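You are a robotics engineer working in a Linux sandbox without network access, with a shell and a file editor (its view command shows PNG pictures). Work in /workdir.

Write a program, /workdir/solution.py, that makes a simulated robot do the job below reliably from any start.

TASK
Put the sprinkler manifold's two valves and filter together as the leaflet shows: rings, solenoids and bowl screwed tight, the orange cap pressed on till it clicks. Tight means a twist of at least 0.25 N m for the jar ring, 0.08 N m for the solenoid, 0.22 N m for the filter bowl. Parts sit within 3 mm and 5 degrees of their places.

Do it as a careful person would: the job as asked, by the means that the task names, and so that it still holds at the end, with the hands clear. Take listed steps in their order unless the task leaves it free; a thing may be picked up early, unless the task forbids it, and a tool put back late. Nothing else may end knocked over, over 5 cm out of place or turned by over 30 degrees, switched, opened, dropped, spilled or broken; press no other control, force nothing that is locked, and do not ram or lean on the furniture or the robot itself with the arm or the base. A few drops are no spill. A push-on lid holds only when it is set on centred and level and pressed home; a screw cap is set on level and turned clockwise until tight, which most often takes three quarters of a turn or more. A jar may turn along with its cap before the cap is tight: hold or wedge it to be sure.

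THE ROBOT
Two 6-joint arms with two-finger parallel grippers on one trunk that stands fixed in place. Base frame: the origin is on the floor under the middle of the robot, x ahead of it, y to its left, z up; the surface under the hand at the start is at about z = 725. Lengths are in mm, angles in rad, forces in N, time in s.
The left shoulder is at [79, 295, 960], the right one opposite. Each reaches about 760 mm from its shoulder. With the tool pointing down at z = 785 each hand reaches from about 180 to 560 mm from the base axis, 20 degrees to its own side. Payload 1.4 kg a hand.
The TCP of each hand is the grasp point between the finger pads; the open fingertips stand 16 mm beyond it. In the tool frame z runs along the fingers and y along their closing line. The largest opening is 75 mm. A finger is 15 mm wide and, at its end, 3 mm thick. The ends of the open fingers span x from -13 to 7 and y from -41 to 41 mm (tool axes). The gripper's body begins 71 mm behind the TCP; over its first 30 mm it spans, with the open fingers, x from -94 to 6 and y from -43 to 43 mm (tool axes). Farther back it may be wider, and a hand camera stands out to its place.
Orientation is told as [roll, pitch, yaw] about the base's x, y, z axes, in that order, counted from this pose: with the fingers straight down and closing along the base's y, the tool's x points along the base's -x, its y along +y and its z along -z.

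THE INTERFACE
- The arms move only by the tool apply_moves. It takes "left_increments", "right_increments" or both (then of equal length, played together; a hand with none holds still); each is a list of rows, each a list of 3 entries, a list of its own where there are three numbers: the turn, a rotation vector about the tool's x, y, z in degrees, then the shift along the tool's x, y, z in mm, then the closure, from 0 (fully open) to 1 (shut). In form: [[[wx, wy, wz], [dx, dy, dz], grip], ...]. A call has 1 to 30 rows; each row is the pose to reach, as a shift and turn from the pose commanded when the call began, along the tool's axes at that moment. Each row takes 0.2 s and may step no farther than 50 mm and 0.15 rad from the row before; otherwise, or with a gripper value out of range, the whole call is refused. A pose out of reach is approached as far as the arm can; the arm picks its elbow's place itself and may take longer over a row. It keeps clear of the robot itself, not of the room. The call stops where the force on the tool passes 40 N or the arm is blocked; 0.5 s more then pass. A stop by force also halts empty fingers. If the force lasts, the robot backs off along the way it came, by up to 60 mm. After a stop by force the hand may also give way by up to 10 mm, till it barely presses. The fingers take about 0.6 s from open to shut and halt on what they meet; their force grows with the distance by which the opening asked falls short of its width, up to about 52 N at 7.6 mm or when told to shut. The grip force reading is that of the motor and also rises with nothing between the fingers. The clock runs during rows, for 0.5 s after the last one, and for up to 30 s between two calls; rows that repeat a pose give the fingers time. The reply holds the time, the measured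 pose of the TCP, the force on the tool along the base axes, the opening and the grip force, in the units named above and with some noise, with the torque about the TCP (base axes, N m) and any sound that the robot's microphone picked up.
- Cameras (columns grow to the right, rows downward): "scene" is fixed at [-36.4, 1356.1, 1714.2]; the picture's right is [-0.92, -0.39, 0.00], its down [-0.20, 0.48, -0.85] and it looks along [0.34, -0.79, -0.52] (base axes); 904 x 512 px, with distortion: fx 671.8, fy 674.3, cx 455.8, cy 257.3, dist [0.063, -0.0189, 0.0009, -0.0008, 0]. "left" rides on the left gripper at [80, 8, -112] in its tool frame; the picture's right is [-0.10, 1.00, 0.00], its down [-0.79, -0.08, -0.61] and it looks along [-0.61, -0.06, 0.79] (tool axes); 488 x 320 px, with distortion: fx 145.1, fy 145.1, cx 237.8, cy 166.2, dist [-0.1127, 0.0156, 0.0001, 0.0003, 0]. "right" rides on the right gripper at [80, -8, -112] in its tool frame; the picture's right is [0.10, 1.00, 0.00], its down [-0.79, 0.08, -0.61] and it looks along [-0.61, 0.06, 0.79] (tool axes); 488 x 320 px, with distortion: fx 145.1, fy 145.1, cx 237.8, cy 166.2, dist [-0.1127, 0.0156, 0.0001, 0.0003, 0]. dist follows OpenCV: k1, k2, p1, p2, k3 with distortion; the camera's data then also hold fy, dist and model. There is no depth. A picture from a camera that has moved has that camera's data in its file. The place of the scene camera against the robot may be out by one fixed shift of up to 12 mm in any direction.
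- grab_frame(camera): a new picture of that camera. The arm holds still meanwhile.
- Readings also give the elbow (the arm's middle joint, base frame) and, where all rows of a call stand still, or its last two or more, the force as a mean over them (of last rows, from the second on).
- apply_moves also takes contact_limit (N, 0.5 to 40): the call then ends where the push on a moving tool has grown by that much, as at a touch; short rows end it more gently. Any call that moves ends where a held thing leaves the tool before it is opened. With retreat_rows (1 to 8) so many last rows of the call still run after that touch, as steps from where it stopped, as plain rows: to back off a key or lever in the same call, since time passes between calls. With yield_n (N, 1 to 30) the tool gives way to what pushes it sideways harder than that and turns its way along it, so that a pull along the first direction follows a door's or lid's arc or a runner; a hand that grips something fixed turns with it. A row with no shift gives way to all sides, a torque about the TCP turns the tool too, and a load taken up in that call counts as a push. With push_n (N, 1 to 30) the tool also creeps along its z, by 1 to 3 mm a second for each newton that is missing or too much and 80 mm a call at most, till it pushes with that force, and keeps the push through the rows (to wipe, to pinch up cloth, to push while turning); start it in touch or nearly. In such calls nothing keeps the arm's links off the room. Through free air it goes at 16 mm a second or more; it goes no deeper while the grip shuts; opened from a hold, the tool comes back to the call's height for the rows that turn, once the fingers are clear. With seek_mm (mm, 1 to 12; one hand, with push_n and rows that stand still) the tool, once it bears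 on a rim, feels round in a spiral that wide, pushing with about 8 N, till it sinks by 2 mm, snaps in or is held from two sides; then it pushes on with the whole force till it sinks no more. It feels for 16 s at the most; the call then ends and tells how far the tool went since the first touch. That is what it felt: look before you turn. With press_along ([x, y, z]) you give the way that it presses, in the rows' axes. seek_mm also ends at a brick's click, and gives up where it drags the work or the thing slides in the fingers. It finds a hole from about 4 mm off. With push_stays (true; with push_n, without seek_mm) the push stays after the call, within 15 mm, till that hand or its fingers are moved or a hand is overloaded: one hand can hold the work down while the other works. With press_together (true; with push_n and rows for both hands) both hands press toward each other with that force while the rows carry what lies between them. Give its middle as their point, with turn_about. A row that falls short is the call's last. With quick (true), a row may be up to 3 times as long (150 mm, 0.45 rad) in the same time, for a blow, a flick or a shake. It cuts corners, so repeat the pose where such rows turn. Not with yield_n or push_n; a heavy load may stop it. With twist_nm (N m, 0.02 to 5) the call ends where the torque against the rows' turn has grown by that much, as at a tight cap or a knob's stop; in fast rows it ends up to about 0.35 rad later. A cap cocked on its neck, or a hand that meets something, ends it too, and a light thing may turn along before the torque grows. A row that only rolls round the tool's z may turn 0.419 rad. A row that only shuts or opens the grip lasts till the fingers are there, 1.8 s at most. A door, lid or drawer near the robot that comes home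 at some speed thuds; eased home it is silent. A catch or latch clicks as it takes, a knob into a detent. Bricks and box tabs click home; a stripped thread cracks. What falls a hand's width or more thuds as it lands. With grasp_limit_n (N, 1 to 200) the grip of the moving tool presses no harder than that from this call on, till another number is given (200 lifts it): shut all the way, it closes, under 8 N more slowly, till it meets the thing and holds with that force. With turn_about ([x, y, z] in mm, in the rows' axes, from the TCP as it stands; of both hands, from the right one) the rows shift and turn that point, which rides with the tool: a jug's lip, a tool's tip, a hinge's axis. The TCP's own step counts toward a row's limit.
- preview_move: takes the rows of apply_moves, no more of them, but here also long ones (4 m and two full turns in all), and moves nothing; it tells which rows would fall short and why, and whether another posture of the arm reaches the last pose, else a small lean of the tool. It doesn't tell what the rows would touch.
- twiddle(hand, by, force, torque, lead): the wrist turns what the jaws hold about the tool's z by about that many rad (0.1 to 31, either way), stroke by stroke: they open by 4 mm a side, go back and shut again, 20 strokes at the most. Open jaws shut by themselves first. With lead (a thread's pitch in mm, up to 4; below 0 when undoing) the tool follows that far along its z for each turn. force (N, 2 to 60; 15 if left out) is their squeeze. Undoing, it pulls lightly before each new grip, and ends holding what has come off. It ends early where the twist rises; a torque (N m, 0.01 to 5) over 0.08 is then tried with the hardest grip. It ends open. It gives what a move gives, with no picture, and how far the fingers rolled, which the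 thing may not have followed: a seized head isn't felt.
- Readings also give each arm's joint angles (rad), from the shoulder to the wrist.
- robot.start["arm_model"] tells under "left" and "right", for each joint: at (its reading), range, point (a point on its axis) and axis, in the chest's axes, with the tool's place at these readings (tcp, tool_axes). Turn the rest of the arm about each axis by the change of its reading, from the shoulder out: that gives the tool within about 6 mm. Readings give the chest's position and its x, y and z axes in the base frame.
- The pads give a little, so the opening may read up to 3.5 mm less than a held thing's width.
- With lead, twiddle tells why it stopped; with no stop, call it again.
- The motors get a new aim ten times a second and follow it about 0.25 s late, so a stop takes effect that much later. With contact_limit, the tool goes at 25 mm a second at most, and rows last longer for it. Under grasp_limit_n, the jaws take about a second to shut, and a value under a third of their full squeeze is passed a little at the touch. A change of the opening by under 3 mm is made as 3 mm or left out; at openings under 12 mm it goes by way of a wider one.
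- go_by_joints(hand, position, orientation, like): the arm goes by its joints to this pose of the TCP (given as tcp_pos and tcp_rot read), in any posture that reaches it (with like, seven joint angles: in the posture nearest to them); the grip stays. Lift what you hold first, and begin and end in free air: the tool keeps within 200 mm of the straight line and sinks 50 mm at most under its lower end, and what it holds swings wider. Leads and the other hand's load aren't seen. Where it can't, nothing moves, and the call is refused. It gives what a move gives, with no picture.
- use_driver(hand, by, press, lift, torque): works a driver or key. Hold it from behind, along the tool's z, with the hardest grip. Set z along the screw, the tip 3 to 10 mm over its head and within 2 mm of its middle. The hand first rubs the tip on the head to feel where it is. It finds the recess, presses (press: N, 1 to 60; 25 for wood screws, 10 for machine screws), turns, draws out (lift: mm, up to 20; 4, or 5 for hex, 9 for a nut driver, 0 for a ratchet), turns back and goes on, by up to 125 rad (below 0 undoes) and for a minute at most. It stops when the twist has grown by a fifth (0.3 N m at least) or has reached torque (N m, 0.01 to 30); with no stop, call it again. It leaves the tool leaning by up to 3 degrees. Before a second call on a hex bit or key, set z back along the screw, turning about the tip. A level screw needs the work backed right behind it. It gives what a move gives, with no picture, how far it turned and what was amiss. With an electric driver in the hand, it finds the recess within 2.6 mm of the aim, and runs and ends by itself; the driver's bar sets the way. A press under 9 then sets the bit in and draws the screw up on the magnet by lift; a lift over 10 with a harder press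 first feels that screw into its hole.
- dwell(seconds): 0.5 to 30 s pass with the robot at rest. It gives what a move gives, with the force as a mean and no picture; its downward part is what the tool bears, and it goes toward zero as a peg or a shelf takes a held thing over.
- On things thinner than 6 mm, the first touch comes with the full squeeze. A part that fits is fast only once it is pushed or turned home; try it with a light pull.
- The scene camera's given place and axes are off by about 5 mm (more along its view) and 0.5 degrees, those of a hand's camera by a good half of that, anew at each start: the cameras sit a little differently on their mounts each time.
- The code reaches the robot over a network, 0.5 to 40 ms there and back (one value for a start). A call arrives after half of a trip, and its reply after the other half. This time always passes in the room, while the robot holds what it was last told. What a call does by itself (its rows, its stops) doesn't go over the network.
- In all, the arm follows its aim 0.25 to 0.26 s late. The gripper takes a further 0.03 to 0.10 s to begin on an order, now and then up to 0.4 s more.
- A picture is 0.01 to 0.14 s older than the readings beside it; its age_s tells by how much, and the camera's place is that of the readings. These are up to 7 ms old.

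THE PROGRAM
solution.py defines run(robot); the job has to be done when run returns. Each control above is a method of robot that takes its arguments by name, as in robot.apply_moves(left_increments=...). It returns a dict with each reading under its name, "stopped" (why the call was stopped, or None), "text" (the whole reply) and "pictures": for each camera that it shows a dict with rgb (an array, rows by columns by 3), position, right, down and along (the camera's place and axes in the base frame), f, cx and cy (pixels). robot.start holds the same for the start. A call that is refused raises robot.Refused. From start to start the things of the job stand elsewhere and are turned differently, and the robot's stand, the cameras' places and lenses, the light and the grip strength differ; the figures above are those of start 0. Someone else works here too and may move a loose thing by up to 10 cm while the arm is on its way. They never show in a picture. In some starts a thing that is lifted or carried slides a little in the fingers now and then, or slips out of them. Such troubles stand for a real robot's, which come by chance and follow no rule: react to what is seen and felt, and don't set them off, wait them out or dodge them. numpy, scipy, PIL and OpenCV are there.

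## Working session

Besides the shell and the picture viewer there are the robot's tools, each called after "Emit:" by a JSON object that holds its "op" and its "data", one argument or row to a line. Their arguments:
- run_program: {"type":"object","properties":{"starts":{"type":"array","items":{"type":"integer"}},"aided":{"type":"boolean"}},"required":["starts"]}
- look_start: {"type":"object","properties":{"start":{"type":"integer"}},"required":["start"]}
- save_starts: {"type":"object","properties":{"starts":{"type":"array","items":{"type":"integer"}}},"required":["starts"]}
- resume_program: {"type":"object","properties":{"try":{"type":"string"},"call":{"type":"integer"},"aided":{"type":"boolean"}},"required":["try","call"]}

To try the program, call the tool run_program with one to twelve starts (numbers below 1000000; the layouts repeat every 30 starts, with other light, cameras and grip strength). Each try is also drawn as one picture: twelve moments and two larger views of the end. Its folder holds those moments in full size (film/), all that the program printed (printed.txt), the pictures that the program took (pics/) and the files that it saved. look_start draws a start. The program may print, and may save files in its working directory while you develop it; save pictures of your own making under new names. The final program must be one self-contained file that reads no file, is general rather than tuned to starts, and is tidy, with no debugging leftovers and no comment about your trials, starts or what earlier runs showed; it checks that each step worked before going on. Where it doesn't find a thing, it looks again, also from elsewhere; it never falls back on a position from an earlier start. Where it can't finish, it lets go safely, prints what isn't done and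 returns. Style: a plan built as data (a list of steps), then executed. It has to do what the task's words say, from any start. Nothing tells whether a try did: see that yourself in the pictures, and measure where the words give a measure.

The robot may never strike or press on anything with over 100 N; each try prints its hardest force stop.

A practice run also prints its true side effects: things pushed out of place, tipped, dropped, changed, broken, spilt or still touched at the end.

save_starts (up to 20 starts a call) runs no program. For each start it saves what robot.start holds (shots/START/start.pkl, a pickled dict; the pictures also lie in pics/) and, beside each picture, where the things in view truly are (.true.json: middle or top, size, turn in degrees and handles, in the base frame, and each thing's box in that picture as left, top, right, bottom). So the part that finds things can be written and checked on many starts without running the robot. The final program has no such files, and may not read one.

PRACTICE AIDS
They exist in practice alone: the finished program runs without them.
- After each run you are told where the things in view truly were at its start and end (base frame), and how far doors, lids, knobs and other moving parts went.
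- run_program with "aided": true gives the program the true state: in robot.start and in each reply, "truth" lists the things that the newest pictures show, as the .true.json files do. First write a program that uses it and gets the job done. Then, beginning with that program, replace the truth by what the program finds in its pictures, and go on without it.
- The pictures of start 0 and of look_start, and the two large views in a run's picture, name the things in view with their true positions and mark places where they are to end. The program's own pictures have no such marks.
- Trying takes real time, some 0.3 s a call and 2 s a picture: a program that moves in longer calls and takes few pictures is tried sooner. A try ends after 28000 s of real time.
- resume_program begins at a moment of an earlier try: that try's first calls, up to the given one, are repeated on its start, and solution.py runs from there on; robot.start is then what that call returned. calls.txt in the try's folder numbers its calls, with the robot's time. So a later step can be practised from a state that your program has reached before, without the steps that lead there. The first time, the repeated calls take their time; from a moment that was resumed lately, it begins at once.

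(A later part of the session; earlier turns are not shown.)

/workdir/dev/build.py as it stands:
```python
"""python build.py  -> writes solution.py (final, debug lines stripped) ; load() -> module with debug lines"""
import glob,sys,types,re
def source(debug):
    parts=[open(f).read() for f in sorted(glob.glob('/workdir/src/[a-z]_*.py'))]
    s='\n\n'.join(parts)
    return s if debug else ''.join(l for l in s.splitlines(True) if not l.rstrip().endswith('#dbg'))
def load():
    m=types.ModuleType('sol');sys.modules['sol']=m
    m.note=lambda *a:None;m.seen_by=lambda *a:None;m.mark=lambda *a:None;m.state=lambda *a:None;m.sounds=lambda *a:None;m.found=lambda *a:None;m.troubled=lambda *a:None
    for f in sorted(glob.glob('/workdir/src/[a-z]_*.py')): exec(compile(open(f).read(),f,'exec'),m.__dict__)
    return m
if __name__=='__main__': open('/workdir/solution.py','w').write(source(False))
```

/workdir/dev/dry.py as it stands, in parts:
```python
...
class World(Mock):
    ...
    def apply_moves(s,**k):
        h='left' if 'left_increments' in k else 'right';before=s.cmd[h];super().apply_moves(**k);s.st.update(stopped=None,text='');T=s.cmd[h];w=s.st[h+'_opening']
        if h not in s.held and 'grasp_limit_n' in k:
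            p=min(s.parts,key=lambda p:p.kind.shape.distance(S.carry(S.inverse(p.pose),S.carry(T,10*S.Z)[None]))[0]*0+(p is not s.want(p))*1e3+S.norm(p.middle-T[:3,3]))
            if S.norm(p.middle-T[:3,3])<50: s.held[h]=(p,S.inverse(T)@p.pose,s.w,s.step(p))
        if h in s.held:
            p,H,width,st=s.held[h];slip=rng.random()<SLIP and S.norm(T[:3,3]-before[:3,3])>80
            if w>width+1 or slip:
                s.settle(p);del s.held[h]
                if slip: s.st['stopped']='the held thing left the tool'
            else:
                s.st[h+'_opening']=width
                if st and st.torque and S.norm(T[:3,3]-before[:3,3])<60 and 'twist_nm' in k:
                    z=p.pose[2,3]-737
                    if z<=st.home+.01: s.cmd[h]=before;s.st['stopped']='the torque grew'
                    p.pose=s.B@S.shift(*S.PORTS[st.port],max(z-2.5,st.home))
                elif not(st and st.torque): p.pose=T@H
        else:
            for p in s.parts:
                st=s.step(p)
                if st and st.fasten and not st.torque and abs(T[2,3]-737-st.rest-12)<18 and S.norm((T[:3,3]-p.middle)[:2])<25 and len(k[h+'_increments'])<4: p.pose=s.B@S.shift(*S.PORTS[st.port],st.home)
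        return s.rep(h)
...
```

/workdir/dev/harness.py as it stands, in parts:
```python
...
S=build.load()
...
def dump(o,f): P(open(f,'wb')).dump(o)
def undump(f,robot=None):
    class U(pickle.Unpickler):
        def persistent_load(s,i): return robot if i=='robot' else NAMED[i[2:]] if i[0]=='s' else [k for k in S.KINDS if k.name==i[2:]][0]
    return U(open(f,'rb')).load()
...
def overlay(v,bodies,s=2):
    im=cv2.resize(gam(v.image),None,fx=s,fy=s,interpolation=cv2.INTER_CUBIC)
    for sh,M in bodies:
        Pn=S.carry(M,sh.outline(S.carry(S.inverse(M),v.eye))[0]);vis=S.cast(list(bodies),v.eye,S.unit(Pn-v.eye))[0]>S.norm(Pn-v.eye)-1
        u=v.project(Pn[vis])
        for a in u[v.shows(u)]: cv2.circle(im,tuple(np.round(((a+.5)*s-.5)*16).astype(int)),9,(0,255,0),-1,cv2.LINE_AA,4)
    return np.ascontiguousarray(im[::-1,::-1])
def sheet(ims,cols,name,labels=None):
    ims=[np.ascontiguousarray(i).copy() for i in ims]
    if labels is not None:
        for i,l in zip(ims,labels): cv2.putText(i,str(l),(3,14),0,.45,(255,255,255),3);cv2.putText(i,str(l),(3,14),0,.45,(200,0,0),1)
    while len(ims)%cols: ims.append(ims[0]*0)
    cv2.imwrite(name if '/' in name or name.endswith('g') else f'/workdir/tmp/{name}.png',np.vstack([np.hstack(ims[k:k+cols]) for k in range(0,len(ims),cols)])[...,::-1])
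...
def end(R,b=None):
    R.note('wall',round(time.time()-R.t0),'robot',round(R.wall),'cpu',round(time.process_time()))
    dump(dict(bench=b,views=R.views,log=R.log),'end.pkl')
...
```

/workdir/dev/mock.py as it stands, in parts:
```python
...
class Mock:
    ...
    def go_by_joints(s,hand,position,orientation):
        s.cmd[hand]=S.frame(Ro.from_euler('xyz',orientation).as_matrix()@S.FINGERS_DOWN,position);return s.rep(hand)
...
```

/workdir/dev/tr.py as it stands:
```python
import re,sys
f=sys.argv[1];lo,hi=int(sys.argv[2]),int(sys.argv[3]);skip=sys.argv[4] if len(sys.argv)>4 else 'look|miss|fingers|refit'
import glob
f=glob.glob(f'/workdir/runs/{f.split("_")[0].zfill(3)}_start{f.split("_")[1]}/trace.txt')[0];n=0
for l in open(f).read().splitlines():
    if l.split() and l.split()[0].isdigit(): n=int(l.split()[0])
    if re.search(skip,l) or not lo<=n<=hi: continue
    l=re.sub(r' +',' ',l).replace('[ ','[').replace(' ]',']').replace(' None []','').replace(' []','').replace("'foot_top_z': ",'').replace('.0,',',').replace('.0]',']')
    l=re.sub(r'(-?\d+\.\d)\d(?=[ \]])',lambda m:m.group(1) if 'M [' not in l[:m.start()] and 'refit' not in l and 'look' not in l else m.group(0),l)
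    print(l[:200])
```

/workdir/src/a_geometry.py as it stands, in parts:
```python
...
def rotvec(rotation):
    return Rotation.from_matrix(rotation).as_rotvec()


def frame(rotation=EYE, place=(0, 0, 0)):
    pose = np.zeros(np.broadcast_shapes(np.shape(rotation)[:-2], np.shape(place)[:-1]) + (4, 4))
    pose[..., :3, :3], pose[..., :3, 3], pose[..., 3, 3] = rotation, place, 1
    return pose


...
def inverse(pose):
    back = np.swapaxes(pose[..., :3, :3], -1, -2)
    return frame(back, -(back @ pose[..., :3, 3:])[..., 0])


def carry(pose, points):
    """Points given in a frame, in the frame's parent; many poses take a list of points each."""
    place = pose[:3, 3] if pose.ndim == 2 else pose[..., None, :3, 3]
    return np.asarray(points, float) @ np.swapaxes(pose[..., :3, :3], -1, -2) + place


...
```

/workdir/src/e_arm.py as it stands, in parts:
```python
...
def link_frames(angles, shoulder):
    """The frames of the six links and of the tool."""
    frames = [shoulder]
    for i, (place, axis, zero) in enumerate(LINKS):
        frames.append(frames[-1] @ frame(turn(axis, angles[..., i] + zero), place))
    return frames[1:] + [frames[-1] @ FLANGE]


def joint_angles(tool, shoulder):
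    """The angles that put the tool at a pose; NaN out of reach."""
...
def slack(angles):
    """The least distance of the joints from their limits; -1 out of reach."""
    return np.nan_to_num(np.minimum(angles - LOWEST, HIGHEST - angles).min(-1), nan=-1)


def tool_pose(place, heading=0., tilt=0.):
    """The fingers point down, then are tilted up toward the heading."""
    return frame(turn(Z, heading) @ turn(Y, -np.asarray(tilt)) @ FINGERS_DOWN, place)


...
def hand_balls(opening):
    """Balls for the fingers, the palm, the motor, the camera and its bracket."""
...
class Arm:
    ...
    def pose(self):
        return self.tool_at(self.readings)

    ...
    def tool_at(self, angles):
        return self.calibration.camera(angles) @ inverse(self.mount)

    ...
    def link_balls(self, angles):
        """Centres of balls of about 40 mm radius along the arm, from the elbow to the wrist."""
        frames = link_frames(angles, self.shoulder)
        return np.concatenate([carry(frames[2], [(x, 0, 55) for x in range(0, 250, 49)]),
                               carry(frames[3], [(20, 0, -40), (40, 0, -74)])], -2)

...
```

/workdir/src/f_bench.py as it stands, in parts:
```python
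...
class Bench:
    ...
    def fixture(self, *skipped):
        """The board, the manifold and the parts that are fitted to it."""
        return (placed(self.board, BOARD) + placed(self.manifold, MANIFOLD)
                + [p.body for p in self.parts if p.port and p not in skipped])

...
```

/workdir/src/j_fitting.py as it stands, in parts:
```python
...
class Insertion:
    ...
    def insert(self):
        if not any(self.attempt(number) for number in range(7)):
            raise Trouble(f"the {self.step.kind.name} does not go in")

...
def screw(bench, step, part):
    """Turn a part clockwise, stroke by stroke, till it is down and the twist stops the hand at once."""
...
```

```bash
cd /workdir/dev; python tr.py 21_7 735 803 'fingers \w+ \[|guide|refit|hold |held|stopped'|cut -c1-150; python tr.py 21_8 728 760 'guide|refit|hold |held|stopped|stock'|cut -c1-170 | head -24;  python tr.py 21_11 680 700 'guide|refit|hold |held|stopped|stock'|cut -c1-170 | head -20
```

```text
735 look right share 0.54 fits 1 step [0.03 -0.15 0.24 0.69 2.01 0.2] man [-0.28 -0.33 0.4]
735 examine solenoid (39,-86,110.7) t0 q0.4 sh0.4 e1.1 TRUE t0 err(3,2.6,-4.3)
735 STEP solenoid right valve [0.6 0.4 87.6] 0
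735 stroke right 130.0 70.0
738 look right share 0.48 fits 1 step [0.26 0.05 -0.12 0.83 -0.1 0.98] man [-0.27 -0.32 0.49]
741 turn 130.4 24.6 21.5
744 look right share 0.43 fits 1 step [0.14 0.31 -0.04 2.05 -2.28 0.44] man [-0.16 -0.14 0.24]
744 screw solenoid (40,-86,110.6) t1 TRUE t0 err(2.9,2.8,-4.4)
747 turn 130.0 24.3 21.5
750 look right share 0.41 fits 1 step [0.11 0.32 0.01 0.77 -1.7 0.2] man [-0.63 -0.64 0.23]
750 screw solenoid (39,-87,110.1) t1 TRUE t0 err(2.5,2.3,-3.9)
753 turn 130.3 24.3 21.1
756 look right share 0.41 fits 1 step [0.15 0.29 0.06 0.62 -1.09 0.53] man [-0.97 -0.66 0.21]
756 screw solenoid (38,-87,109.5) t1 TRUE t0 err(3.4,2.1,-4.5)
759 turn 129.8 24.6 21.0
762 look right share 0.41 fits 1 step [0.07 0.1 0.15 2.18 0.07 0.76] man [-1. -0.37 -0.18]
762 screw solenoid (38,-87,108.7) t1 TRUE t0 err(4.7,2.9,-4.3)
765 turn 129.5 24.6 21.2
768 look right share 0.41 fits 1 step [0.1 0.11 0.31 2.91 0.95 0.48] man [-1.12 -0.13 -0.22]
768 screw solenoid (38,-87,108.3) t1 TRUE t0 err(7.2,3.7,-4.7)
771 turn 130.2 24.6 22.4
774 look right share 0.42 fits 1 step [0.11 0.09 0.38 3.74 1.7 0.65] man [-1.21 0.07 -0.34]
774 screw solenoid (39,-88,108.1) t1 TRUE t0 err(9.8,4.3,-3.9)
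777 turn 129.9 24.6 21.6
780 look right share 0.35 fits 1 step [0.04 0.04 0.28 3.36 1.78 0.54] man [-1.35 -0.23 -0.92]
780 screw solenoid (38,-89,107.6) t1 TRUE t0 err(11.8,4.4,-3.4)
785 look right share 0.4 fits 1 step [0.08 0.14 0.31 5.16 2.86 0.05] man [-1.87 1.82 -0.33]
785 screw solenoid (39,-88,106.3) t0 TRUE t0 err(16.8,6.3,-4.7)
790 look right share 0.42 fits 1 step [0.35 0.04 1.44 -2.24 4.93 0.07] man [-2.91 3.51 2.12]
790 screw solenoid (39,-86,106.9) t0 TRUE t0 err(16.3,7.5,-4.1)
795 look right share 0.45 fits 1 step [0.17 -0.04 0.57 -1.94 2.43 -0.08] man [-1.97 1.72 2.84]
795 screw solenoid (39,-85,107.1) t0 TRUE t0 err(15.9,8.8,-3.9)
798 look right share 0.56 fits 1 step [0.02 -0.26 0.38 -0.92 0.05 0.83] man [-0.8 -0.18 1.46]
800 look right share 0.54 fits 1 step [0.01 -0.39 -0.28 1.58 -1.8 0.47] man [-0.89 0.13 0.93]
800 examine solenoid (38,-86,107.0) t2 q0.3 sh0.4 e1.1 TRUE t0 err(15.4,8.2,-4.0)
800 STEP solenoid right valve [0.4 1.5 83.8] 0
800 BEGIN 12 gasket filter t 0
802 look right share 0.51 fits 1 step [-0.05 0.02 -0.07 0.2 0.92 -0.38] man [-1. 0.06 0.81]
728 look right share 0.4 fits 1 step [0.54 -1.24 -0.09 5.11 0.51 4.72] man [0.21 0.25 -0.]
728 reach solenoid (-53,-130,12.8) t90 q0.1 sh0.3 e1 rival1.0 d0.6 TRUE t90 err(5.4,4.2,-0.2)
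729 miss [0.3 -1.1 -0.1 7.2 2.7 3.4]
730 miss [-0.1 0.1 0.0 1.2 -1.5 -1.2]
731 miss [-0.2 0.1 0.1 -0.3 -1.2 -1.1]
732 shut 25.2 25.1 21.2
735 look right share 0.56 fits 2 step [4.58 -2.41 0.09 7.61 12.45 -0.04] man [0.17 0.48 -0.2]
740 TROUBLE solenoid Refused('it found no way there; nothing moved') _answer<call<call<go_by_joints<travel<look_at<look_closely<locate
741 TROUBLE solenoid Refused('it found no way there; nothing moved') _answer<call<call<go_by_joints<travel<look_at<look_closely<locate
742 TROUBLE solenoid Refused('it found no way there; nothing moved') _answer<call<call<go_by_joints<travel<look_at<look_closely<locate
743 TROUBLE solenoid Refused('it found no way there; nothing moved') _answer<call<call<go_by_joints<travel<look_at<look_closely<locate
744 TROUBLE solenoid Refused('it found no way there; nothing moved') _answer<call<call<go_by_joints<travel<look_at<look_closely<locate
745 TROUBLE solenoid Refused('it found no way there; nothing moved') _answer<call<call<go_by_joints<travel<look_at<look_closely<locate
746 TROUBLE solenoid Refused('it found no way there; nothing moved') _answer<call<call<go_by_joints<travel<look_at<look_closely<locate
747 TROUBLE solenoid Refused('it found no way there; nothing moved') _answer<call<call<go_by_joints<travel<look_at<look_closely<locate
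748 TROUBLE solenoid Refused('it found no way there; nothing moved') _answer<call<call<go_by_joints<travel<look_at<look_closely<locate
749 TROUBLE solenoid Refused('it found no way there; nothing moved') _answer<call<call<go_by_joints<travel<look_at<look_closely<locate
750 TROUBLE solenoid Refused('it found no way there; nothing moved') _answer<call<call<go_by_joints<travel<look_at<look_closely<locate
751 CRASH Traceback (most recent call last):
 File "/workdir/dev/job.py", line 39, in whole
 try: S.run(R)
 ~~~~~^^^
 File "/workdir/src/k_job.py", line 171, in run
 bench.park(arm)
681 look right share 0.6 fits 1 step [-0.1 0.13 -0.27 -0.87 -0.74 -0.15] man [0.04 -0.24 0.51]
681 examine solenoid (-245,-239,0.8) t90 q0.5 sh0.5 e1 TRUE t90 err(24.4,-7.3,-0.2)
681 STEP solenoid right valve [323.3 90.0 -22.3] 0
681 plan solenoid [('right', 65, 19.7, [-0, 0, 1, 567.8, -45.5, 825.4])]
683 TROUBLE solenoid Refused('it found no way there; nothing moved') _answer<call<call<go_by_joints<travel<come_near<reach_for<take<bring
684 TROUBLE solenoid Refused('it found no way there; nothing moved') _answer<call<call<go_by_joints<travel<look_at<look_closely<locate
685 TROUBLE solenoid Refused('it found no way there; nothing moved') _answer<call<call<go_by_joints<travel<look_at<look_closely<locate
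686 TROUBLE solenoid Refused('it found no way there; nothing moved') _answer<call<call<go_by_joints<travel<look_at<look_closely<locate
687 TROUBLE solenoid Refused('it found no way there; nothing moved') _answer<call<call<go_by_joints<travel<look_at<look_closely<locate
688 TROUBLE solenoid Refused('it found no way there; nothing moved') _answer<call<call<go_by_joints<travel<look_at<look_closely<locate
689 TROUBLE solenoid Refused('it found no way there; nothing moved') _answer<call<call<go_by_joints<travel<look_at<look_closely<locate
690 TROUBLE solenoid Refused('it found no way there; nothing moved') _answer<call<call<go_by_joints<travel<look_at<look_closely<locate
691 TROUBLE solenoid Refused('it found no way there; nothing moved') _answer<call<call<go_by_joints<travel<look_at<look_closely<locate
692 TROUBLE solenoid Refused('it found no way there; nothing moved') _answer<call<call<go_by_joints<travel<look_at<look_closely<locate
693 TROUBLE solenoid Refused('it found no way there; nothing moved') _answer<call<call<go_by_joints<travel<look_at<look_closely<locate
694 CRASH Traceback (most recent call last):
 File "/workdir/dev/job.py", line 39, in whole
 try: S.run(R)
 ~~~~~^^^
 File "/workdir/src/k_job.py", line 171, in run
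```

```bash
cd /workdir/dev; cat > t40.py <<'E'
from harness import *
import glob
def rd(l,h): return S.frame(S.Rotation.from_euler('xyz',l[h+'_tcp_rot']).as_matrix()@S.FINGERS_DOWN,l[h+'_tcp_pos'])
run,lo,hi=sys.argv[1],int(sys.argv[2]),int(sys.argv[3]);d=f'../runs/021_start{run}/'
E=undump(d+'end.pkl');log={l['n']:l for l in E['log']}
cs=sorted(f for f in glob.glob(d+'cases/*screw.pkl') if lo<=int(f.split('/')[-1][:4])<=hi)
c=undump(cs[0]);b=c['b'];centre=c['part'].pose[:3,3]+[0,0,20]
for n in range(lo,hi):
    l=log[n]
    if 'twist_nm' in l['args']:
        h=[k for k in l['args'] if 'incre' in k][0].split('_')[0];arm=b.arms[h=='right']
        T=lambda k: arm.tool_at(S.joint_angles(rd(log[k],h),arm.shoulder))
        if n-lo<8: ct=S.carry(S.inverse(T(n-1)),centre)
        print(n,'pre',S.carry(T(n-2),ct)-centre,'shut',S.carry(T(n-1),ct)-centre,'end',S.carry(T(n),ct)-centre,'open',S.carry(T(n+2),ct)-centre,'F',np.round(log[n][h+'_wrist_force']))
E
python t40.py 7 738 800; python t40.py 7 626 690;python t40.py 7 322 395; grep -n "screw solenoid" ../runs/021_start11/trace.txt | cut -c1-100
```

```text
741 pre [-0.52  0.89  0.39] shut [0. 0. 0.] end [ 3.14 -0.58 -2.28] open [ 4.37 -0.51 -0.03] F [ -8. -13.   1.]
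747 pre [ 0.03  2.67 -0.16] shut [ 0.4   3.05 -1.47] end [ 3.63 -2.03 -3.75] open [ 4.43 -3.04 -4.04] F [ -4. -13.  -1.]
753 pre [-1.45  2.3  -0.34] shut [-0.09  2.47 -1.46] end [ 2.52 -1.52 -3.3 ] open [ 3.8  -1.74 -2.01] F [ -3. -14.  -1.]
759 pre [-2.35  2.39 -1.44] shut [ 0.04  2.2  -1.98] end [ 0.73 -2.49 -3.98] open [ 2.17 -2.72 -2.39] F [ -4. -13.   0.]
765 pre [-3.88  1.99 -2.81] shut [-2.1   1.76 -5.05] end [-1.92 -2.81 -6.82] open [-0.42 -3.35 -6.54] F [ -6. -15.  -0.]
771 pre [-7.28  1.48 -4.28] shut [-4.41  2.19 -3.63] end [-2.78 -4.74 -5.33] open [-2.1  -2.98 -3.33] F [ -3. -16.  -0.]
777 pre [-9.5   1.79 -3.57] shut [-6.46  1.79 -5.42] end [-5.48 -6.39 -6.88] open [-4.44 -7.63 -6.78] F [ -5. -15.   0.]
632 pre [-0.25 -0.68  0.97] shut [0. 0. 0.] end [0.48 1.73 0.34] open [0.47 1.64 0.76] F [-11.   1.   1.]
638 pre [-2.18 -1.25 -0.49] shut [-2.31 -1.15 -2.91] end [ 0.06  2.48 -3.21] open [-0.33  1.77 -2.7 ] F [-11.   0.   1.]
644 pre [-1.03 -1.28 -1.63] shut [-0.92 -0.04 -2.  ] end [ 0.19  1.75 -1.57] open [ 0.1   1.15 -1.03] F [-10.   1.   1.]
650 pre [-0.83 -1.28 -2.23] shut [-0.77 -0.43 -3.01] end [-0.2   0.79 -2.63] open [-0.2   0.39 -2.12] F [-10.  -0.  -0.]
656 pre [-1.98 -2.25 -2.53] shut [-2.53 -1.51 -4.4 ] end [-0.23  1.5  -4.24] open [-0.23  1.49 -3.94] F [-10.   1.   0.]
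662 pre [-1.19 -1.04 -2.72] shut [-1.63 -0.58 -5.49] end [ 0.18  2.2  -5.38] open [-0.24  2.6  -5.88] F [-11.  -1.  -0.]
668 pre [-1.04 -0.36 -3.02] shut [-0.6   0.38 -3.2 ] end [-0.3   0.77 -3.18] open [-0.59 -0.72 -2.61] F [-11.   0.   2.]
674 pre [-2.44 -1.84 -4.82] shut [-2.91 -1.61 -6.98] end [-0.56  2.24 -6.76] open [-0.86  1.45 -6.49] F [-11.   1.   1.]
326 pre [-0.19 -1.08 -0.02] shut [ 0. -0.  0.] end [-1.21 -0.26 -0.66] open [-0.72  0.32  0.24] F [-11.   3.   3.]
331 pre [ 1.36 -1.87 -0.45] shut [ 1.99  0.06 -0.16] end [-0.43 -1.28 -0.53] open [-0.2  -1.56  0.48] F [ 1. -0.  1.]
336 pre [ 2.05 -1.41 -0.27] shut [ 2.37 -0.98  0.18] end [-0.38 -2.14 -0.65] open [-0.71 -2.63  0.08] F [-12.   2.   4.]
342 pre [ 2.24 -1.37 -1.27] shut [ 1.49 -1.48 -2.38] end [-0.33 -0.67 -3.6 ] open [ 0.25 -1.36 -2.93] F [-12.   2.   4.]
347 pre [ 2.46 -0.26 -3.34] shut [ 2.46 -0.27 -3.84] end [-0.52 -1.26 -4.6 ] open [-0.75 -1.66 -3.69] F [-11.   2.   2.]
352 pre [ 2.55 -1.51 -3.96] shut [ 2.06 -0.62 -4.14] end [-0.62 -1.36 -5.02] open [-0.8  -1.85 -4.23] F [-10.   1.   3.]
358 pre [ 2.61 -1.63 -4.57] shut [ 3.31 -1.1  -4.85] end [-0.19 -2.19 -5.51] open [-0.58 -3.85 -4.71] F [-7. -0.  2.]
364 pre [ 1.96 -1.8  -4.46] shut [ 1.95 -1.21 -4.52] end [-0.94 -2.49 -5.46] open [-1.01 -2.68 -5.24] F [-10.   1.   2.]
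370 pre [ 2.56 -3.36 -5.7 ] shut [ 2.1  -1.72 -6.  ] end [-0.65 -3.08 -6.34] open [-1.61 -2.76 -8.52] F [ 9. -1.  3.]
376 pre [ 2.   -2.25 -5.76] shut [ 2.01 -0.99 -6.1 ] end [ 0.23 -2.47 -7.  ] open [ 0.24 -2.95 -6.46] F [-3.  0.  2.]
783:602 screw solenoid (40,1,111.4) t0 TRUE t0 err(18.0,6.7,-3.6)
787:608 screw solenoid (40,1,110.9) t0 TRUE t0 err(18.1,7.3,-3.1)
791:614 screw solenoid (40,1,110.3) t0 TRUE t0 err(18.1,7.3,-3.7)
795:620 screw solenoid (40,1,109.8) t0 TRUE t0 err(17.8,6.4,-3.2)
799:626 screw solenoid (40,1,109.2) t0 TRUE t0 err(17.8,6.1,-3.8)
803:632 screw solenoid (40,2,108.7) t0 TRUE t0 err(17.8,6.5,-3.3)
807:638 screw solenoid (40,2,108.0) t0 TRUE t0 err(17.6,6.8,-4.0)
811:644 screw solenoid (40,1,107.6) t0 TRUE t0 err(17.7,6.1,-3.4)
816:649 screw solenoid (39,0,107.2) t0 TRUE t0 err(16.9,5.1,-3.8)
821:654 screw solenoid (39,0,107.1) t0 TRUE t0 err(17.3,5.3,-3.9)Traceback (most recent call last):
  File "/workdir/dev/t40.py", line 14, in <module>
    print(n,'pre',S.carry(T(n-2),ct)-centre,'shut',S.carry(T(n-1),ct)-centre,'end',S.carry(T(n),ct)-centre,'open',S.carry(T(n+2),ct)-centre,'F',np.round(log[n][h+'_wrist_force']))
                                                                                                                          ~^^^^^
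  File "/workdir/dev/t40.py", line 12, in <lambda>
    T=lambda k: arm.tool_at(S.joint_angles(rd(log[k],h),arm.shoulder))
                                           ~~^^^^^^^^^^
  File "/workdir/dev/t40.py", line 3, in rd
    def rd(l,h): return S.frame(S.Rotation.from_euler('xyz',l[h+'_tcp_rot']).as_matrix()@S.FINGERS_DOWN,l[h+'_tcp_pos'])
                                                            ~^^^^^^^^^^^^^^
KeyError: 'right_tcp_rot'
Traceback (most recent call last):
  File "/workdir/dev/t40.py", line 14, in <module>
    print(n,'pre',S.carry(T(n-2),ct)-centre,'shut',S.carry(T(n-1),ct)-centre,'end',S.carry(T(n),ct)-centre,'open',S.carry(T(n+2),ct)-centre,'F',np.round(log[n][h+'_wrist_force']))
                                                                                                                          ~^^^^^
  File "/workdir/dev/t40.py", line 12, in <lambda>
    T=lambda k: arm.tool_at(S.joint_angles(rd(log[k],h),arm.shoulder))
                                           ~~^^^^^^^^^^
  File "/workdir/dev/t40.py", line 3, in rd
    def rd(l,h): return S.frame(S.Rotation.from_euler('xyz',l[h+'_tcp_rot']).as_matrix()@S.FINGERS_DOWN,l[h+'_tcp_pos'])
                                                            ~^^^^^^^^^^^^^^
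KeyError: 'left_tcp_rot'
Traceback (most recent call last):
  File "/workdir/dev/t40.py", line 14, in <module>
    print(n,'pre',S.carry(T(n-2),ct)-centre,'shut',S.carry(T(n-1),ct)-centre,'end',S.carry(T(n),ct)-centre,'open',S.carry(T(n+2),ct)-centre,'F',np.round(log[n][h+'_wrist_force']))
                                                                                                                          ~^^^^^
  File "/workdir/dev/t40.py", line 12, in <lambda>
    T=lambda k: arm.tool_at(S.joint_angles(rd(log[k],h),arm.shoulder))
                                           ~~^^^^^^^^^^
  File "/workdir/dev/t40.py", line 3, in rd
    def rd(l,h): return S.frame(S.Rotation.from_euler('xyz',l[h+'_tcp_rot']).as_matrix()@S.FINGERS_DOWN,l[h+'_tcp_pos'])
                                                            ~^^^^^^^^^^^^^^
KeyError: 'left_tcp_rot'
```

```bash
cd /workdir/dev; cat > t41.py <<'E'
from harness import *
run,lo,hi=sys.argv[1],int(sys.argv[2]),int(sys.argv[3]);d=f'../runs/{run.split("_")[0].zfill(3)}_start{run.split("_")[1]}/'
E=undump(d+'end.pkl')
for l in E['log']:
    if lo<=l['n']<=hi:
        h=l['args'].get('hand') or l['args'].get('camera') or [k for k in l['args'] if 'incre' in k][0].split('_')[0]
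        if l['call']=='grab_frame': print(l['n'],'pic',h);continue
        print(l['n'],l['call'][:5],h,len(l['args'].get(h+'_increments',[])),l[h+'_tcp_pos'],np.round(l[h+'_tcp_rot'],2),np.round(l[h+'_joint angles'],2),'F',np.round(l[h+'_wrist_force']),l[h+'_opening'],[x for x in l['text'].splitlines() if not x.startswith(('left','right','chest','time_s','taken'))])
E
python t41.py 21_8 732 740;python t41.py 21_11 676 684; python t41.py 21_4 296 306; python t41.py 21_7 992 998
```

```text
732 apply right 2 [535.4, -80.9, 769.4] [-0.09 -0.76  1.39] [ 0.3   0.88  0.    1.54  0.21  0.97 -0.88] F [-2. -0.  2.] 25.2 []
733 apply right 5 [530.8, -82.1, 785.7] [-0.08 -0.76  1.38] [ 0.31  0.84  0.    1.54  0.26  0.97 -0.88] F [ 7.  2. -3.] 25.2 []
734 apply right 24 [283.7, -50.0, 826.1] [-0.19  0.67  2.35] [ 1.25  0.61  0.    1.97  0.7   2.25 -1.11] F [ 0.  4. -2.] 25.2 []
735 pic right
736 apply right 7 [284.5, -50.1, 826.5] [-0.19  0.67  2.36] [ 1.25  0.61  0.    1.98  0.7   2.25 -1.12] F [ 0.  4. -2.] 25.2 []
737 apply right 2 [279.9, -68.7, 901.1] [-0.3   0.69  2.14] [ 1.25  0.44  0.    1.91  0.99  2.29 -0.92] F [ 0.  1. -4.] 25.2 []
738 apply right 1 [280.8, -69.0, 902.8] [-0.31  0.69  2.13] [ 1.25  0.44  0.    1.91  0.99  2.3  -0.92] F [ 1.  4. -1.] 40.0 ['heard: thud']
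739 apply right 4 [274.0, -68.4, 926.1] [-0.3   0.7   2.14] [ 1.27  0.41  0.    1.86  1.1   2.3  -0.89] F [ 0.  0. -2.] 40.0 []
676 apply right 1 [267.9, -182.0, 744.8] [-0.04 -0.19  0.75] [ 0.55  0.35  0.    2.51  0.09  1.57 -0.19] F [ 0. -1.  1.] 40.2 []
677 apply right 6 [267.3, -182.5, 780.6] [-0.04 -0.19  0.75] [ 0.55  0.2   0.    2.49  0.26  1.57 -0.19] F [ 0.  1. -2.] 40.2 []
678 apply right 6 [288.6, -139.5, 771.9] [-0.04 -0.54  0.9 ] [ 0.58  0.18  0.    2.67 -0.24  1.45 -0.27] F [-0.  1.  3.] 40.2 []
679 pic right
680 apply right 12 [291.1, -152.1, 786.1] [-0.02 -0.5   0.57] [ 0.58  0.11  0.    2.65 -0.12  1.6   0.01] F [-2. -2.  1.] 40.2 []
681 pic right
682 apply right 1 [290.9, -152.9, 785.6] [-0.02 -0.5   0.57] [ 0.58  0.11  0.    2.65 -0.12  1.6   0.01] F [ 2.  1. -1.] 37.2 []
296 pic right
297 apply right 5 [320.5, -86.5, 775.8] [-0.    0.69  2.9 ] [ 1.1   0.58  0.    2.4  -0.03  2.24 -1.87] F [1. 0. 0.] 26.9 []
298 apply right 7 [323.0, -84.3, 773.9] [-0.01  0.69  2.9 ] [ 1.1   0.59  0.    2.4  -0.04  2.24 -1.87] F [-0. -0.  3.] 26.9 []
299 apply right 7 [324.6, -84.8, 773.1] [-0.01  0.7   2.9 ] [ 1.09  0.59  0.    2.4  -0.06  2.24 -1.88] F [-1. -1.  2.] 26.9 []
300 apply right 2 [325.1, -84.9, 772.9] [-0.01  0.7   2.9 ] [ 1.09  0.6   0.    2.4  -0.06  2.24 -1.88] F [ 0.  1. -1.] 0.6 []
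992 pic right
993 apply left 4 [575.5, 120.7, 875.2] [-0.19 -1.18  0.2 ] [ 0.43  0.58  0.    1.99 -0.58  1.96  0.25] F [-0.  2. 13.] 37.1 []
994 apply left 7 [586.1, 117.9, 872.5] [-0.1  -1.06  0.08] [ 0.41  0.61  0.    1.83 -0.33  1.89  0.24] F [ 0.  4. 13.] 37.1 []
995 apply left 7 [587.6, 117.8, 871.9] [-0.09 -1.04  0.06] [ 0.41  0.61  0.    1.81 -0.3   1.88  0.24] F [ 0.  2. 12.] 37.1 []
996 apply left 7 [588.8, 117.6, 870.7] [-0.08 -1.04  0.06] [ 0.41  0.62  0.    1.8  -0.29  1.89  0.24] F [ 0.  2. 13.] 37.1 []
997 apply left 10 [602.7, 117.7, 860.0] [-0.08 -1.04  0.07] [ 0.4   0.68  0.    1.74 -0.3   1.89  0.24] F [ 5.  0. 12.] 37.1 []
998 apply left 18 [602.4, 118.1, 859.8] [-0.09 -1.04  0.08] [ 0.4   0.68  0.    1.74 -0.29  1.88  0.24] F [ 2.  2. 13.] 37.1 []
```

```bash
cd /workdir/dev; cat > t42.py <<'E'
from harness import *
import collections,re
C=collections.Counter()
for s in (0,2,3,4,7,8,11,20):
    E=undump(f'../runs/021_start{s}/end.pkl')
    for l in E['log']:
        for x in l['text'].splitlines():
            k=re.sub(r'-?\d+\.?\d*','#',x);C[k]+=1
        if s==8 and l['n'] in (734,736,737): print(l['text'],l['args']['right_increments'][-1],l.keys())
for k,v in C.items(): print(v,k)
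E
python t42.py | cut -c1-400
```

```text
time_s: 1327.4
left_tcp_pos: [315.9, 408.5, 933.2]
left_tcp_rot: [-0.042, -0.003, 0.47]
left_wrist_force: [-0.2, 1.4, 0.7]
left_moment: [0.01, -0.02, -0.05]
left_opening: 21.6
left_gripper_force: 0.0
left_joint angles: [-0.433, 0.199, 0.0, 1.792, 1.145, 1.529, 0.038]
left_elbow: [124.9, 329.9, 1219.0]
right_tcp_pos: [283.7, -50.0, 826.1]
right_tcp_rot: [-0.191, 0.67, 2.351]
right_wrist_force: [0.5, 3.7, -2.4]
right_moment: [0.04, 0.01, -0.05]
right_opening: 25.2
right_gripper_force: 21.7
right_joint angles: [1.255, 0.611, 0.0, 1.974, 0.698, 2.25, -1.112]
right_elbow: [112.9, -137.1, 1176.1]
right hand out of reach, approached as far as the arm can: row 20 (row 20: the arm would meet the robot's body; short by 10.0 mm and 0.087 rad)
right joints allow a turn about the tool's z of: [2.269, 0.0]
chest position: [-0.2, 0.1, 960.0]
chest axes: [[1.0, 0.0, 0.0], [0.0, 1.0, 0.0], [0.0, 0.0, 1.0]] [[6.194262162290896, 69.48873804288147, -78.85153957393578], [3.3002541484466974, 252.6911749551005, -5.625411423055198], 1.0] dict_keys(['stopped', 'text', 'time_s', 'left_tcp_pos', 'left_tcp_rot', 'left_wrist_force', 'left_moment', 'left_opening', 'left_gripper_force', 'left_joint angles', 'left_elbow', 'right_tcp_pos', 'right_tcp_r
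time_s: 1328.9
left_tcp_pos: [315.9, 408.5, 933.2]
left_tcp_rot: [-0.042, -0.003, 0.47]
left_wrist_force: [0.7, 0.2, -0.2]
left_moment: [-0.01, -0.05, 0.01]
left_opening: 21.6
left_gripper_force: 0.1
left_joint angles: [-0.433, 0.199, 0.0, 1.792, 1.145, 1.529, 0.038]
left_elbow: [124.9, 329.9, 1219.0]
right_tcp_pos: [284.5, -50.1, 826.5]
right_tcp_rot: [-0.188, 0.667, 2.356]
right_wrist_force: [0.0, 3.7, -2.4]
right_moment: [0.01, -0.04, -0.02]
right_opening: 25.2
right_gripper_force: 21.7
right_joint angles: [1.253, 0.606, 0.0, 1.979, 0.695, 2.248, -1.121]
right_elbow: [112.8, -138.0, 1177.2]
right hand out of reach, approached as far as the arm can: row 2 (row 2: the arm would meet the robot's body; short by 6.0 mm and 0.035 rad)
right joints allow a turn about the tool's z of: [2.269, 0.0]
chest position: [-0.2, 0.1, 960.0]
chest axes: [[1.0, 0.0, 0.0], [0.0, 1.0, 0.0], [0.0, 0.0, 1.0]] [[-3.0080648911943495, -11.498655707316267, -3.236326969265952], [-17.640763223902468, 15.129565196822682, 13.763183002081462], 1.0] dict_keys(['stopped', 'text', 'time_s', 'left_tcp_pos', 'left_tcp_rot', 'left_wrist_force', 'left_moment', 'left_opening', 'left_gripper_force', 'left_joint angles', 'left_elbow', 'right_tcp_pos', 'right
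time_s: 1329.8
left_tcp_pos: [315.9, 408.5, 933.2]
left_tcp_rot: [-0.042, -0.003, 0.47]
left_wrist_force: [1.8, 0.0, -0.4]
left_moment: [-0.01, -0.03, -0.05]
left_opening: 21.6
left_gripper_force: 0.1
left_joint angles: [-0.433, 0.199, 0.0, 1.792, 1.145, 1.529, 0.038]
left_elbow: [124.9, 329.9, 1219.0]
right_tcp_pos: [279.9, -68.7, 901.1]
right_tcp_rot: [-0.304, 0.688, 2.138]
right_wrist_force: [0.1, 0.6, -3.6]
right_moment: [0.06, 0.03, 0.05]
right_opening: 25.2
right_gripper_force: 21.4
right_joint angles: [1.25, 0.445, 0.0, 1.906, 0.99, 2.29, -0.923]
right_elbow: [102.0, -172.8, 1198.0]
right joints allow a turn about the tool's z of: [3.142, -1.047]
chest position: [-0.2, 0.1, 960.0]
chest axes: [[1.0, 0.0, 0.0], [0.0, 1.0, 0.0], [0.0, 0.0, 1.0]] [[-1.0907914846463043, 4.315275277894857, 9.615724444238378], [54.8618809890952, 4.594586879553617, -54.64606685325538], 1.0] dict_keys(['stopped', 'text', 'time_s', 'left_tcp_pos', 'left_tcp_rot', 'left_wrist_force', 'left_moment', 'left_opening', 'left_gripper_force', 'left_joint angles', 'left_elbow', 'right_tcp_pos', 'right_tcp_ro
2995 time_s: #
2995 left_tcp_pos: [#, #, #]
2995 left_tcp_rot: [#, #, #]
2995 left_wrist_force: [#, #, #]
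2995 left_moment: [#, #, #]
2995 left_opening: #
2995 left_gripper_force: #
2995 left_joint angles: [#, #, #, #, #, #, #]
2995 left_elbow: [#, #, #]
2995 right_tcp_pos: [#, #, #]
2995 right_tcp_rot: [#, #, #]
2995 right_wrist_force: [#, #, #]
2995 right_moment: [#, #, #]
2995 right_opening: #
2995 right_gripper_force: #
2995 right_joint angles: [#, #, #, #, #, #, #]
2995 right_elbow: [#, #, #]
2995 chest position: [#, #, #]
2995 chest axes: [[#, #, #], [#, #, #], [#, #, #]]
1345 right joints allow a turn about the tool's z of: [#, #]
1618 left joints allow a turn about the tool's z of: [#, #]
1199 taken
527 left_mean force: [#, #, #]
527 right_mean force: [#, #, #]
16 stopped in row # (left hand): the torque grew by the amount asked; the commanded pose is now the measured one
15 stopped in row # (right hand): the torque grew by the amount asked; the commanded pose is now the measured one
4 right hand out of reach, approached as far as the arm can: row # (row #: the arm would meet the other arm; short by # mm and # rad)
2 heard: thud
2 the right forearm leant on something, up to # N
10 right hand out of reach, approached as far as the arm can: row # (row #: the arm would meet the robot's body; short by # mm and # rad)
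1 stopped in row # (right hand): the held thing left the tool; the commanded pose is now the measured one
3 stops so far: #, the hardest at # N
1 stopped in row # (left hand): the force on the tool passed its limit at # N (the readings are from after the stop); the commanded pose is now the measured one
```

```bash
cd /workdir/dev; cat > t42.py <<'E'
from harness import *
import glob
for d in sorted(glob.glob(f'../runs/{sys.argv[1].zfill(3)}_start*')):
    E=undump(d+'/end.pkl')
    for l in E['log']:
        for x in l['text'].splitlines():
            if any(k in x for k in ('out of reach','leant','heard','left the tool','passed its','blocked')): print(d.split('t')[-1],l['n'],l['call'][:5],x[:150].replace('out of reach, approached as far as the arm can','OOR'),np.round(l[('left' if 'left_increments' in l['args'] else 'right')+'_tcp_pos']))
E
python t42.py 21 | cut -c1-230; grep -n "ball\|preview" exp.py e1.py | head
```

```text
11 680 apply right hand OOR: row 5 (row 5: the arm would meet the robot's body; short by 3.0 mm and 0.087 rad) [ 291. -152.  786.]
4 215 apply right hand OOR: row 6 (row 6: the arm would meet the other arm; short by 8.0 mm and 0.052 rad) [ 333. -152.  868.]
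4 218 apply right hand OOR: row 2 (row 2: the arm would meet the other arm; short by 11.0 mm and 0.07 rad) [ 318. -148.  873.]
4 219 apply heard: thud [ 317. -149.  873.]
4 220 apply right hand OOR: row 2 (row 2: the arm would meet the other arm; short by 6.0 mm and 0.0 rad) [ 316. -149.  876.]
4 220 apply the right forearm leant on something, up to 5 N [ 316. -149.  876.]
4 222 apply right hand OOR: row 6 (row 6: the arm would meet the other arm; short by 8.0 mm and 0.0 rad) [ 317. -149.  912.]
4 222 apply the right forearm leant on something, up to 7 N [ 317. -149.  912.]
4 267 apply right hand OOR: row 2 (row 2: the arm would meet the robot's body; short by 3.0 mm and 0.017 rad) [325. -90. 766.]
4 279 apply right hand OOR: row 2 (row 2: the arm would meet the robot's body; short by 4.0 mm and 0.035 rad) [326. -89. 766.]
4 281 apply right hand OOR: row 2 (row 2: the arm would meet the robot's body; short by 8.0 mm and 0.0 rad) [326. -89. 764.]
4 282 apply right hand OOR: row 1 (row 1: the arm would meet the robot's body; short by 3.0 mm and 0.017 rad) [326. -88. 764.]
4 283 apply right hand OOR: row 6 (row 6: the arm would meet the robot's body; short by 4.0 mm and 0.0 rad) [327. -87. 766.]
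4 295 apply right hand OOR: row 3 (row 3: the arm would meet the robot's body; short by 12.0 mm and 0.0 rad) [321. -86. 776.]
4 297 apply right hand OOR: row 2 (row 2: the arm would meet the robot's body; short by 9.0 mm and 0.0 rad) [320. -86. 776.]
7 817 apply stopped in row 10 (right hand): the held thing left the tool; the commanded pose is now the measured one [ 518. -177.  768.]
7 1023 apply stopped in row 5 (left hand): the force on the tool passed its limit at 42 N (the readings are from after the stop); the commanded pose is now the mea [576. 120. 870.]
8 734 apply right hand OOR: row 20 (row 20: the arm would meet the robot's body; short by 10.0 mm and 0.087 rad) [284. -50. 826.]
8 736 apply right hand OOR: row 2 (row 2: the arm would meet the robot's body; short by 6.0 mm and 0.035 rad) [284. -50. 826.]
8 738 apply heard: thud [281. -69. 903.]
```

```bash
cd /workdir; cp -r src tmp/src_v4; cat > dev/e2.py <<'E'
from harness import *
def go(robot):
    rng=np.random.default_rng(1);out=[];t0=time.time()
    arms=[S.Arm(robot,h) for h in ('left','right')]
    for a in arms:
        rest=S.tool_pose(a.shoulder[:3,3]+(240,110*a.side,-20),25*S.DEG*a.side);a.go_by_joints(rest)
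    for k in range(900):
        a=arms[k%2];q0=S.joint_angles(a.command,a.shoulder)
        while True:
            T=S.tool_pose(rng.uniform((150,-330,735),(430,330,950)),rng.uniform(-np.pi,np.pi),rng.uniform(-40,100)*S.DEG)
            q=S.joint_angles(T,a.shoulder)
            if S.slack(q)>.02:
                P=np.vstack([a.link_balls(q),S.carry(T,S.hand_balls(40)[:,:3])])
                if np.hypot(P[:,0],P[:,1]).min()<230: break
        Q=q0+(q-q0)*np.linspace(.42,1,30)[:,None]
        steps=S.inverse(a.command)@S.link_frames(Q,a.shoulder)[-1]
        rows=[[(S.rotvec(s[:3,:3])/S.DEG).tolist(),s[:3,3].tolist(),.5] for s in steps]
        try: r=robot.preview_move(**{a.hand+'_increments':rows})
        except robot.Refused as e: r={'text':'REF '+str(e)}
        out.append((a.hand,Q,r['text']))
        if k<6: print(r['text'][:330])
        if time.time()-t0>420: break
    pickle.dump(out,open('prev.pkl','wb'));print(len(out))
E
cat > solution.py <<'E'
import sys
sys.path.insert(0,'/workdir/dev')
import e2
def run(robot): e2.go(robot)
E
cd dev; cat > t43.py <<'E'
from harness import *
import glob
ims=[];L=[]
for a in sys.argv[1:]:
    r,n,*k=a.split(':');f=glob.glob(f'../runs/{r.split("_")[0].zfill(3)}_start{r.split("_")[1]}/cases/{int(n):04d}_*.pkl');f=[x for x in f if 'begin' not in x][0];c=undump(f);b=c['b']
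    for v in (c['views'] if not k else [c['views'][int(k[0])]]):
        ims.append(overlay(v,b.fixture(c['part'])+[c['part'].body],1.3));L.append(f'{a} {v.trusted}')
sheet(ims,2,'/workdir/tmp/a.jpg',L)
E
python t43.py 21_3:72 21_20:75 21_2:275 21_4:280 21_7:74; for s in 3 20; do python tr.py 21_$s 66 93 'STEP|plan|TROU' | cut -c1-120; done; python tr.py 21_2 266 276 'STEP|plan|TROU' | cut -c1-120
```

```text
66 look left share 0.57 fits 1 step [-0.04 0.41 -0.27 -0.91 -0.44 0.23] man [-0.08 0.76 -0.37]
68 look left share 0.6 fits 1 step [0.1 0.52 0.16 -1.54 0.37 0.05] man [-0.05 0.73 -0.42]
68 examine diaphragm (-161,269,1.5) t0 q0.7 sh0.4 e1 TRUE t0 err(-0.2,0,0.5)
72 look right share 0.47 fits 1 step [0.17 -0.4 0.23 3.24 0.47 -0.29] man [-0.04 0.68 -0.45]
72 reach diaphragm (-159,263,1.2) t0 q0.5 sh0.4 e1 rival1.4 d6.0 TRUE t0 err(1.7,-5.6,0.2)
75 look left share 0.59 fits 1 step [0.05 0.34 0.26 -0.84 1.14 0.54] man [0.62 1.48 -0.8]
77 look left share 0.57 fits 1 step [-0.11 0.34 -0.23 -0.59 0.09 -0.52] man [0.16 0.55 -0.61]
77 examine diaphragm (-162,269,2.3) t0 q0.7 sh0.4 e1 TRUE t0 err(-0.7,0.2,1.3)
81 look right share 0.47 fits 1 step [0.31 -0.21 0.1 1.79 -0.1 0.97] man [0.02 -0.25 -0.26]
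81 reach diaphragm (-157,266,-0.0) t3 q0.6 sh0.4 e0.8 rival1.5 d6.4 TRUE t0 err(4.3,-2.8,-1.0)
84 look left share 0.6 fits 1 step [0.04 0.29 0.1 -1.41 -0.82 0.42] man [0.69 1.3 -0.77]
86 look left share 0.58 fits 1 step [-0.05 0.16 0.06 -0.27 1.5 -0.92] man [0.12 0.73 -0.63]
86 examine diaphragm (-161,269,1.9) t0 q0.7 sh0.4 e1 TRUE t0 err(-0.5,0.1,0.9)
90 look right share 0.46 fits 1 step [0.14 -0.1 0.1 -0.01 2.39 0.26] man [0.22 0.52 -0.3]
90 reach diaphragm (-159,262,1.6) t0 q0.5 sh0.4 e1 rival1.4 d7.5 TRUE t0 err(2.4,-6.8,0.6)
93 look left share 0.59 fits 1 step [-0.07 0.11 0.07 -0.88 0.22 0.69] man [0.66 1.18 -1.21]
66 look right share 0.55 fits 1 step [0.01 0.02 -0. 0.6 0.05 0.08] man [-0.1 0.74 -0.05]
66 examine diaphragm (41,-1,48.0) t1 q0.0 sh0.5 e1.1 TRUE t0 err(-0.5,-0.1,-1.0)
66 BEGIN 1 diaphragm right valve t 0
69 look left share 0.52 fits 1 step [-0.04 0.43 -0.24 -0.11 -1. 0.14] man [-0.11 0.7 -0.08]
71 look left share 0.52 fits 1 step [0.15 0.27 0.12 -1.14 -0.81 -0.27] man [-0.09 0.7 -0.09]
71 examine diaphragm (-167,238,1.5) t0 q0.7 sh0.4 e1 TRUE t0 err(0.3,0.2,0.5)
75 look right share 0.49 fits 1 step [-0.38 1.44 -0.23 -5.65 -1.49 5.28] man [-0.07 0.73 -0.34]
75 reach diaphragm (-167,241,1.7) t0 q0.0 sh0.1 e1 rival29.4 d3.3 TRUE t0 err(0.5,3.5,0.7)
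78 look left share 0.52 fits 1 step [0.13 0.24 0.35 -1.12 0.9 0.25] man [-0.03 1.33 -0.95]
80 look left share 0.52 fits 1 step [-0.06 0.22 -0.33 -0.39 -0.23 -0.57] man [-0.14 1.03 -0.81]
80 examine diaphragm (-167,238,2.0) t0 q0.7 sh0.4 e1 TRUE t0 err(-0.1,-0.2,1.0)
84 look right share 0.48 fits 1 step [-0.31 0.8 0.12 -3.59 -2.33 0.91] man [-0.59 2.1 -1.41]
84 reach diaphragm (-166,238,2.0) t0 q-0.2 sh0.0 e1 rival67017.8 d1.5 TRUE t0 err(1.3,0.2,1.0)
87 look left share 0.52 fits 1 step [0.08 0.22 0.38 -0.7 0.3 0.08] man [0.1 1.65 -1.51]
89 look left share 0.53 fits 1 step [0. 0.27 -0.23 -0.58 0.21 -0.5] man [-0.29 0.64 -0.16]
89 examine diaphragm (-167,238,2.3) t0 q0.7 sh0.4 e1 TRUE t0 err(-0.3,0.1,1.3)
93 look right share 0.47 fits 1 step [-0.02 0.37 0.49 -2.19 -2.04 -0.31] man [-0.64 2.09 -1.49]
93 reach diaphragm (-169,239,4.7) t2 q0.1 sh0.1 e0.5 rival28.7 d3.5 TRUE t0 err(-2.5,1.4,3.7)
266 look right share 0.56 fits 1 step [-0.34 0.42 0.11 -2.15 -1.16 1.96] man [0.04 0.49 0.78]
266 reach bonnet (-176,276,11.4) t0 q-0.9 sh0.0 e1 rival0.0 d1.6 TRUE t0 err(83.8,4.6,0.4)
269 look left share 0.54 fits 1 step [-0.02 0.74 -0.04 -3.21 0.66 -0.69] man [0.19 0.54 -0.32]
271 look left share 0.61 fits 1 step [-0.2 0.47 0.33 -1. 0.99 0.2] man [0.17 0.6 0.49]
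271 examine bonnet (-176,274,11.3) t0 q-0.9 sh0.0 e1 TRUE t0 err(84.1,2.3,0.3)
271 stock bonnet (-266,272,11.1) t0 q0.1 sh0.3 e1 TRUE t0 err(-5.7,-3.9,0.1)
273 look left share 0.41 fits 1 step [0.41 0.71 0.11 -1.98 0.13 -1.73] man [0.16 1.39 -1.07]
275 look left share 0.49 fits 1 step [0.17 0.29 0.23 -1.41 1.6 0.05] man [0.22 1.12 -0.22]
275 examine bonnet (-264,272,11.6) t0 q0.0 sh0.2 e1 TRUE t0 err(-3.7,-3.9,0.6)
```

Emit:
{"op": "run_program", "data": {
  "starts": [0],
  "aided": true
}}

```text
start 0: the program ran to its end; ended at 16 s after 902 calls; force stops 0; side effects: none; picture: runs/022_start0/film.png
truly, at the start (base frame, mm): diaphragm middle [408.0, 271.0, 738.0], turned -171.0 degrees; spring middle [407.0, 39.0, 734.0], turned 52.0 degrees; bonnet middle [580.0, 330.0, 760.0], turned -90.0 degrees; plunger middle [406.0, 100.0, 740.0], turned -96.0 degrees; diaphragm middle [473.0, 296.0, 750.0], turned -147.0 degrees; spring middle [432.0, 1.0, 734.0], turned 141.0 degrees; bonnet middle [580.0, 254.0, 760.0], turned -90.0 degrees; plunger middle [545.0, -107.0, 752.0], turned -152.0 degrees; gasket middle [582.0, -162.0, 747.0], turned -90.0 degrees; filter screen middle [552.0, -231.0, 772.0], turned 149.0 degrees; jar ring middle [701.0, 350.0, 746.0], turned 174.0 degrees; solenoid middle [413.0, 179.0, 738.0], turned -179.0 degrees; jar ring middle [678.0, 246.0, 746.0], turned -90.0 degrees; solenoid middle [390.0, -174.0, 738.0], turned -83.0 degrees; filter bowl middle [721.0, -233.0, 756.0], turned -18.0 degrees; flush cap middle [464.0, -208.0, 744.0], turned 41.0 degrees
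truly, at the end (base frame, mm): diaphragm middle [408.0, 271.0, 738.0], turned -171.0 degrees; spring middle [407.0, 39.0, 734.0], turned 52.0 degrees; bonnet middle [580.0, 330.0, 760.0], turned -90.0 degrees; plunger middle [406.0, 100.0, 740.0], turned -96.0 degrees; diaphragm middle [473.0, 296.0, 750.0], turned -147.0 degrees; spring middle [432.0, 1.0, 734.0], turned 141.0 degrees; bonnet middle [580.0, 254.0, 760.0], turned -90.0 degrees; plunger middle [545.0, -107.0, 752.0], turned -152.0 degrees; gasket middle [582.0, -162.0, 747.0], turned -90.0 degrees; filter screen middle [552.0, -231.0, 772.0], turned 149.0 degrees; jar ring middle [701.0, 350.0, 746.0], turned 174.0 degrees; solenoid middle [413.0, 179.0, 738.0], turned -179.0 degrees; jar ring middle [678.0, 246.0, 746.0], turned -90.0 degrees; solenoid middle [390.0, -174.0, 738.0], turned -83.0 degrees; filter bowl middle [721.0, -233.0, 756.0], turned -18.0 degrees; flush cap middle [464.0, -208.0, 744.0], turned 41.0 degrees
every row is in reach
every row is in reach
left hand would fall short: row 30 (row 30: the arm would meet the robot's body; short by 20.0 mm and 0.035 rad; no clear posture reaches the last pose from here; it does with the tool turned by [-0.087, 0.087, -0.227] rad about the base axes)
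right hand would fall short: row 25, 26, 27, 28, 29, 30 (row 25: joint 6 at its end (1 is at the shoulder); short by 6.0 mm and 2.234 rad; no clear posture reaches the last pose from here; it does with the tool turned by [-0.367, 0.384, -0.035] rad about the base axes)
left hand would fall short: row 25, 26, 27, 28, 29, 30 (row 25: the arm would meet the robot's body; short by 7.0 mm and 0.035 rad; no clear posture reaches the last pose from here)
every row is in reach
900
```

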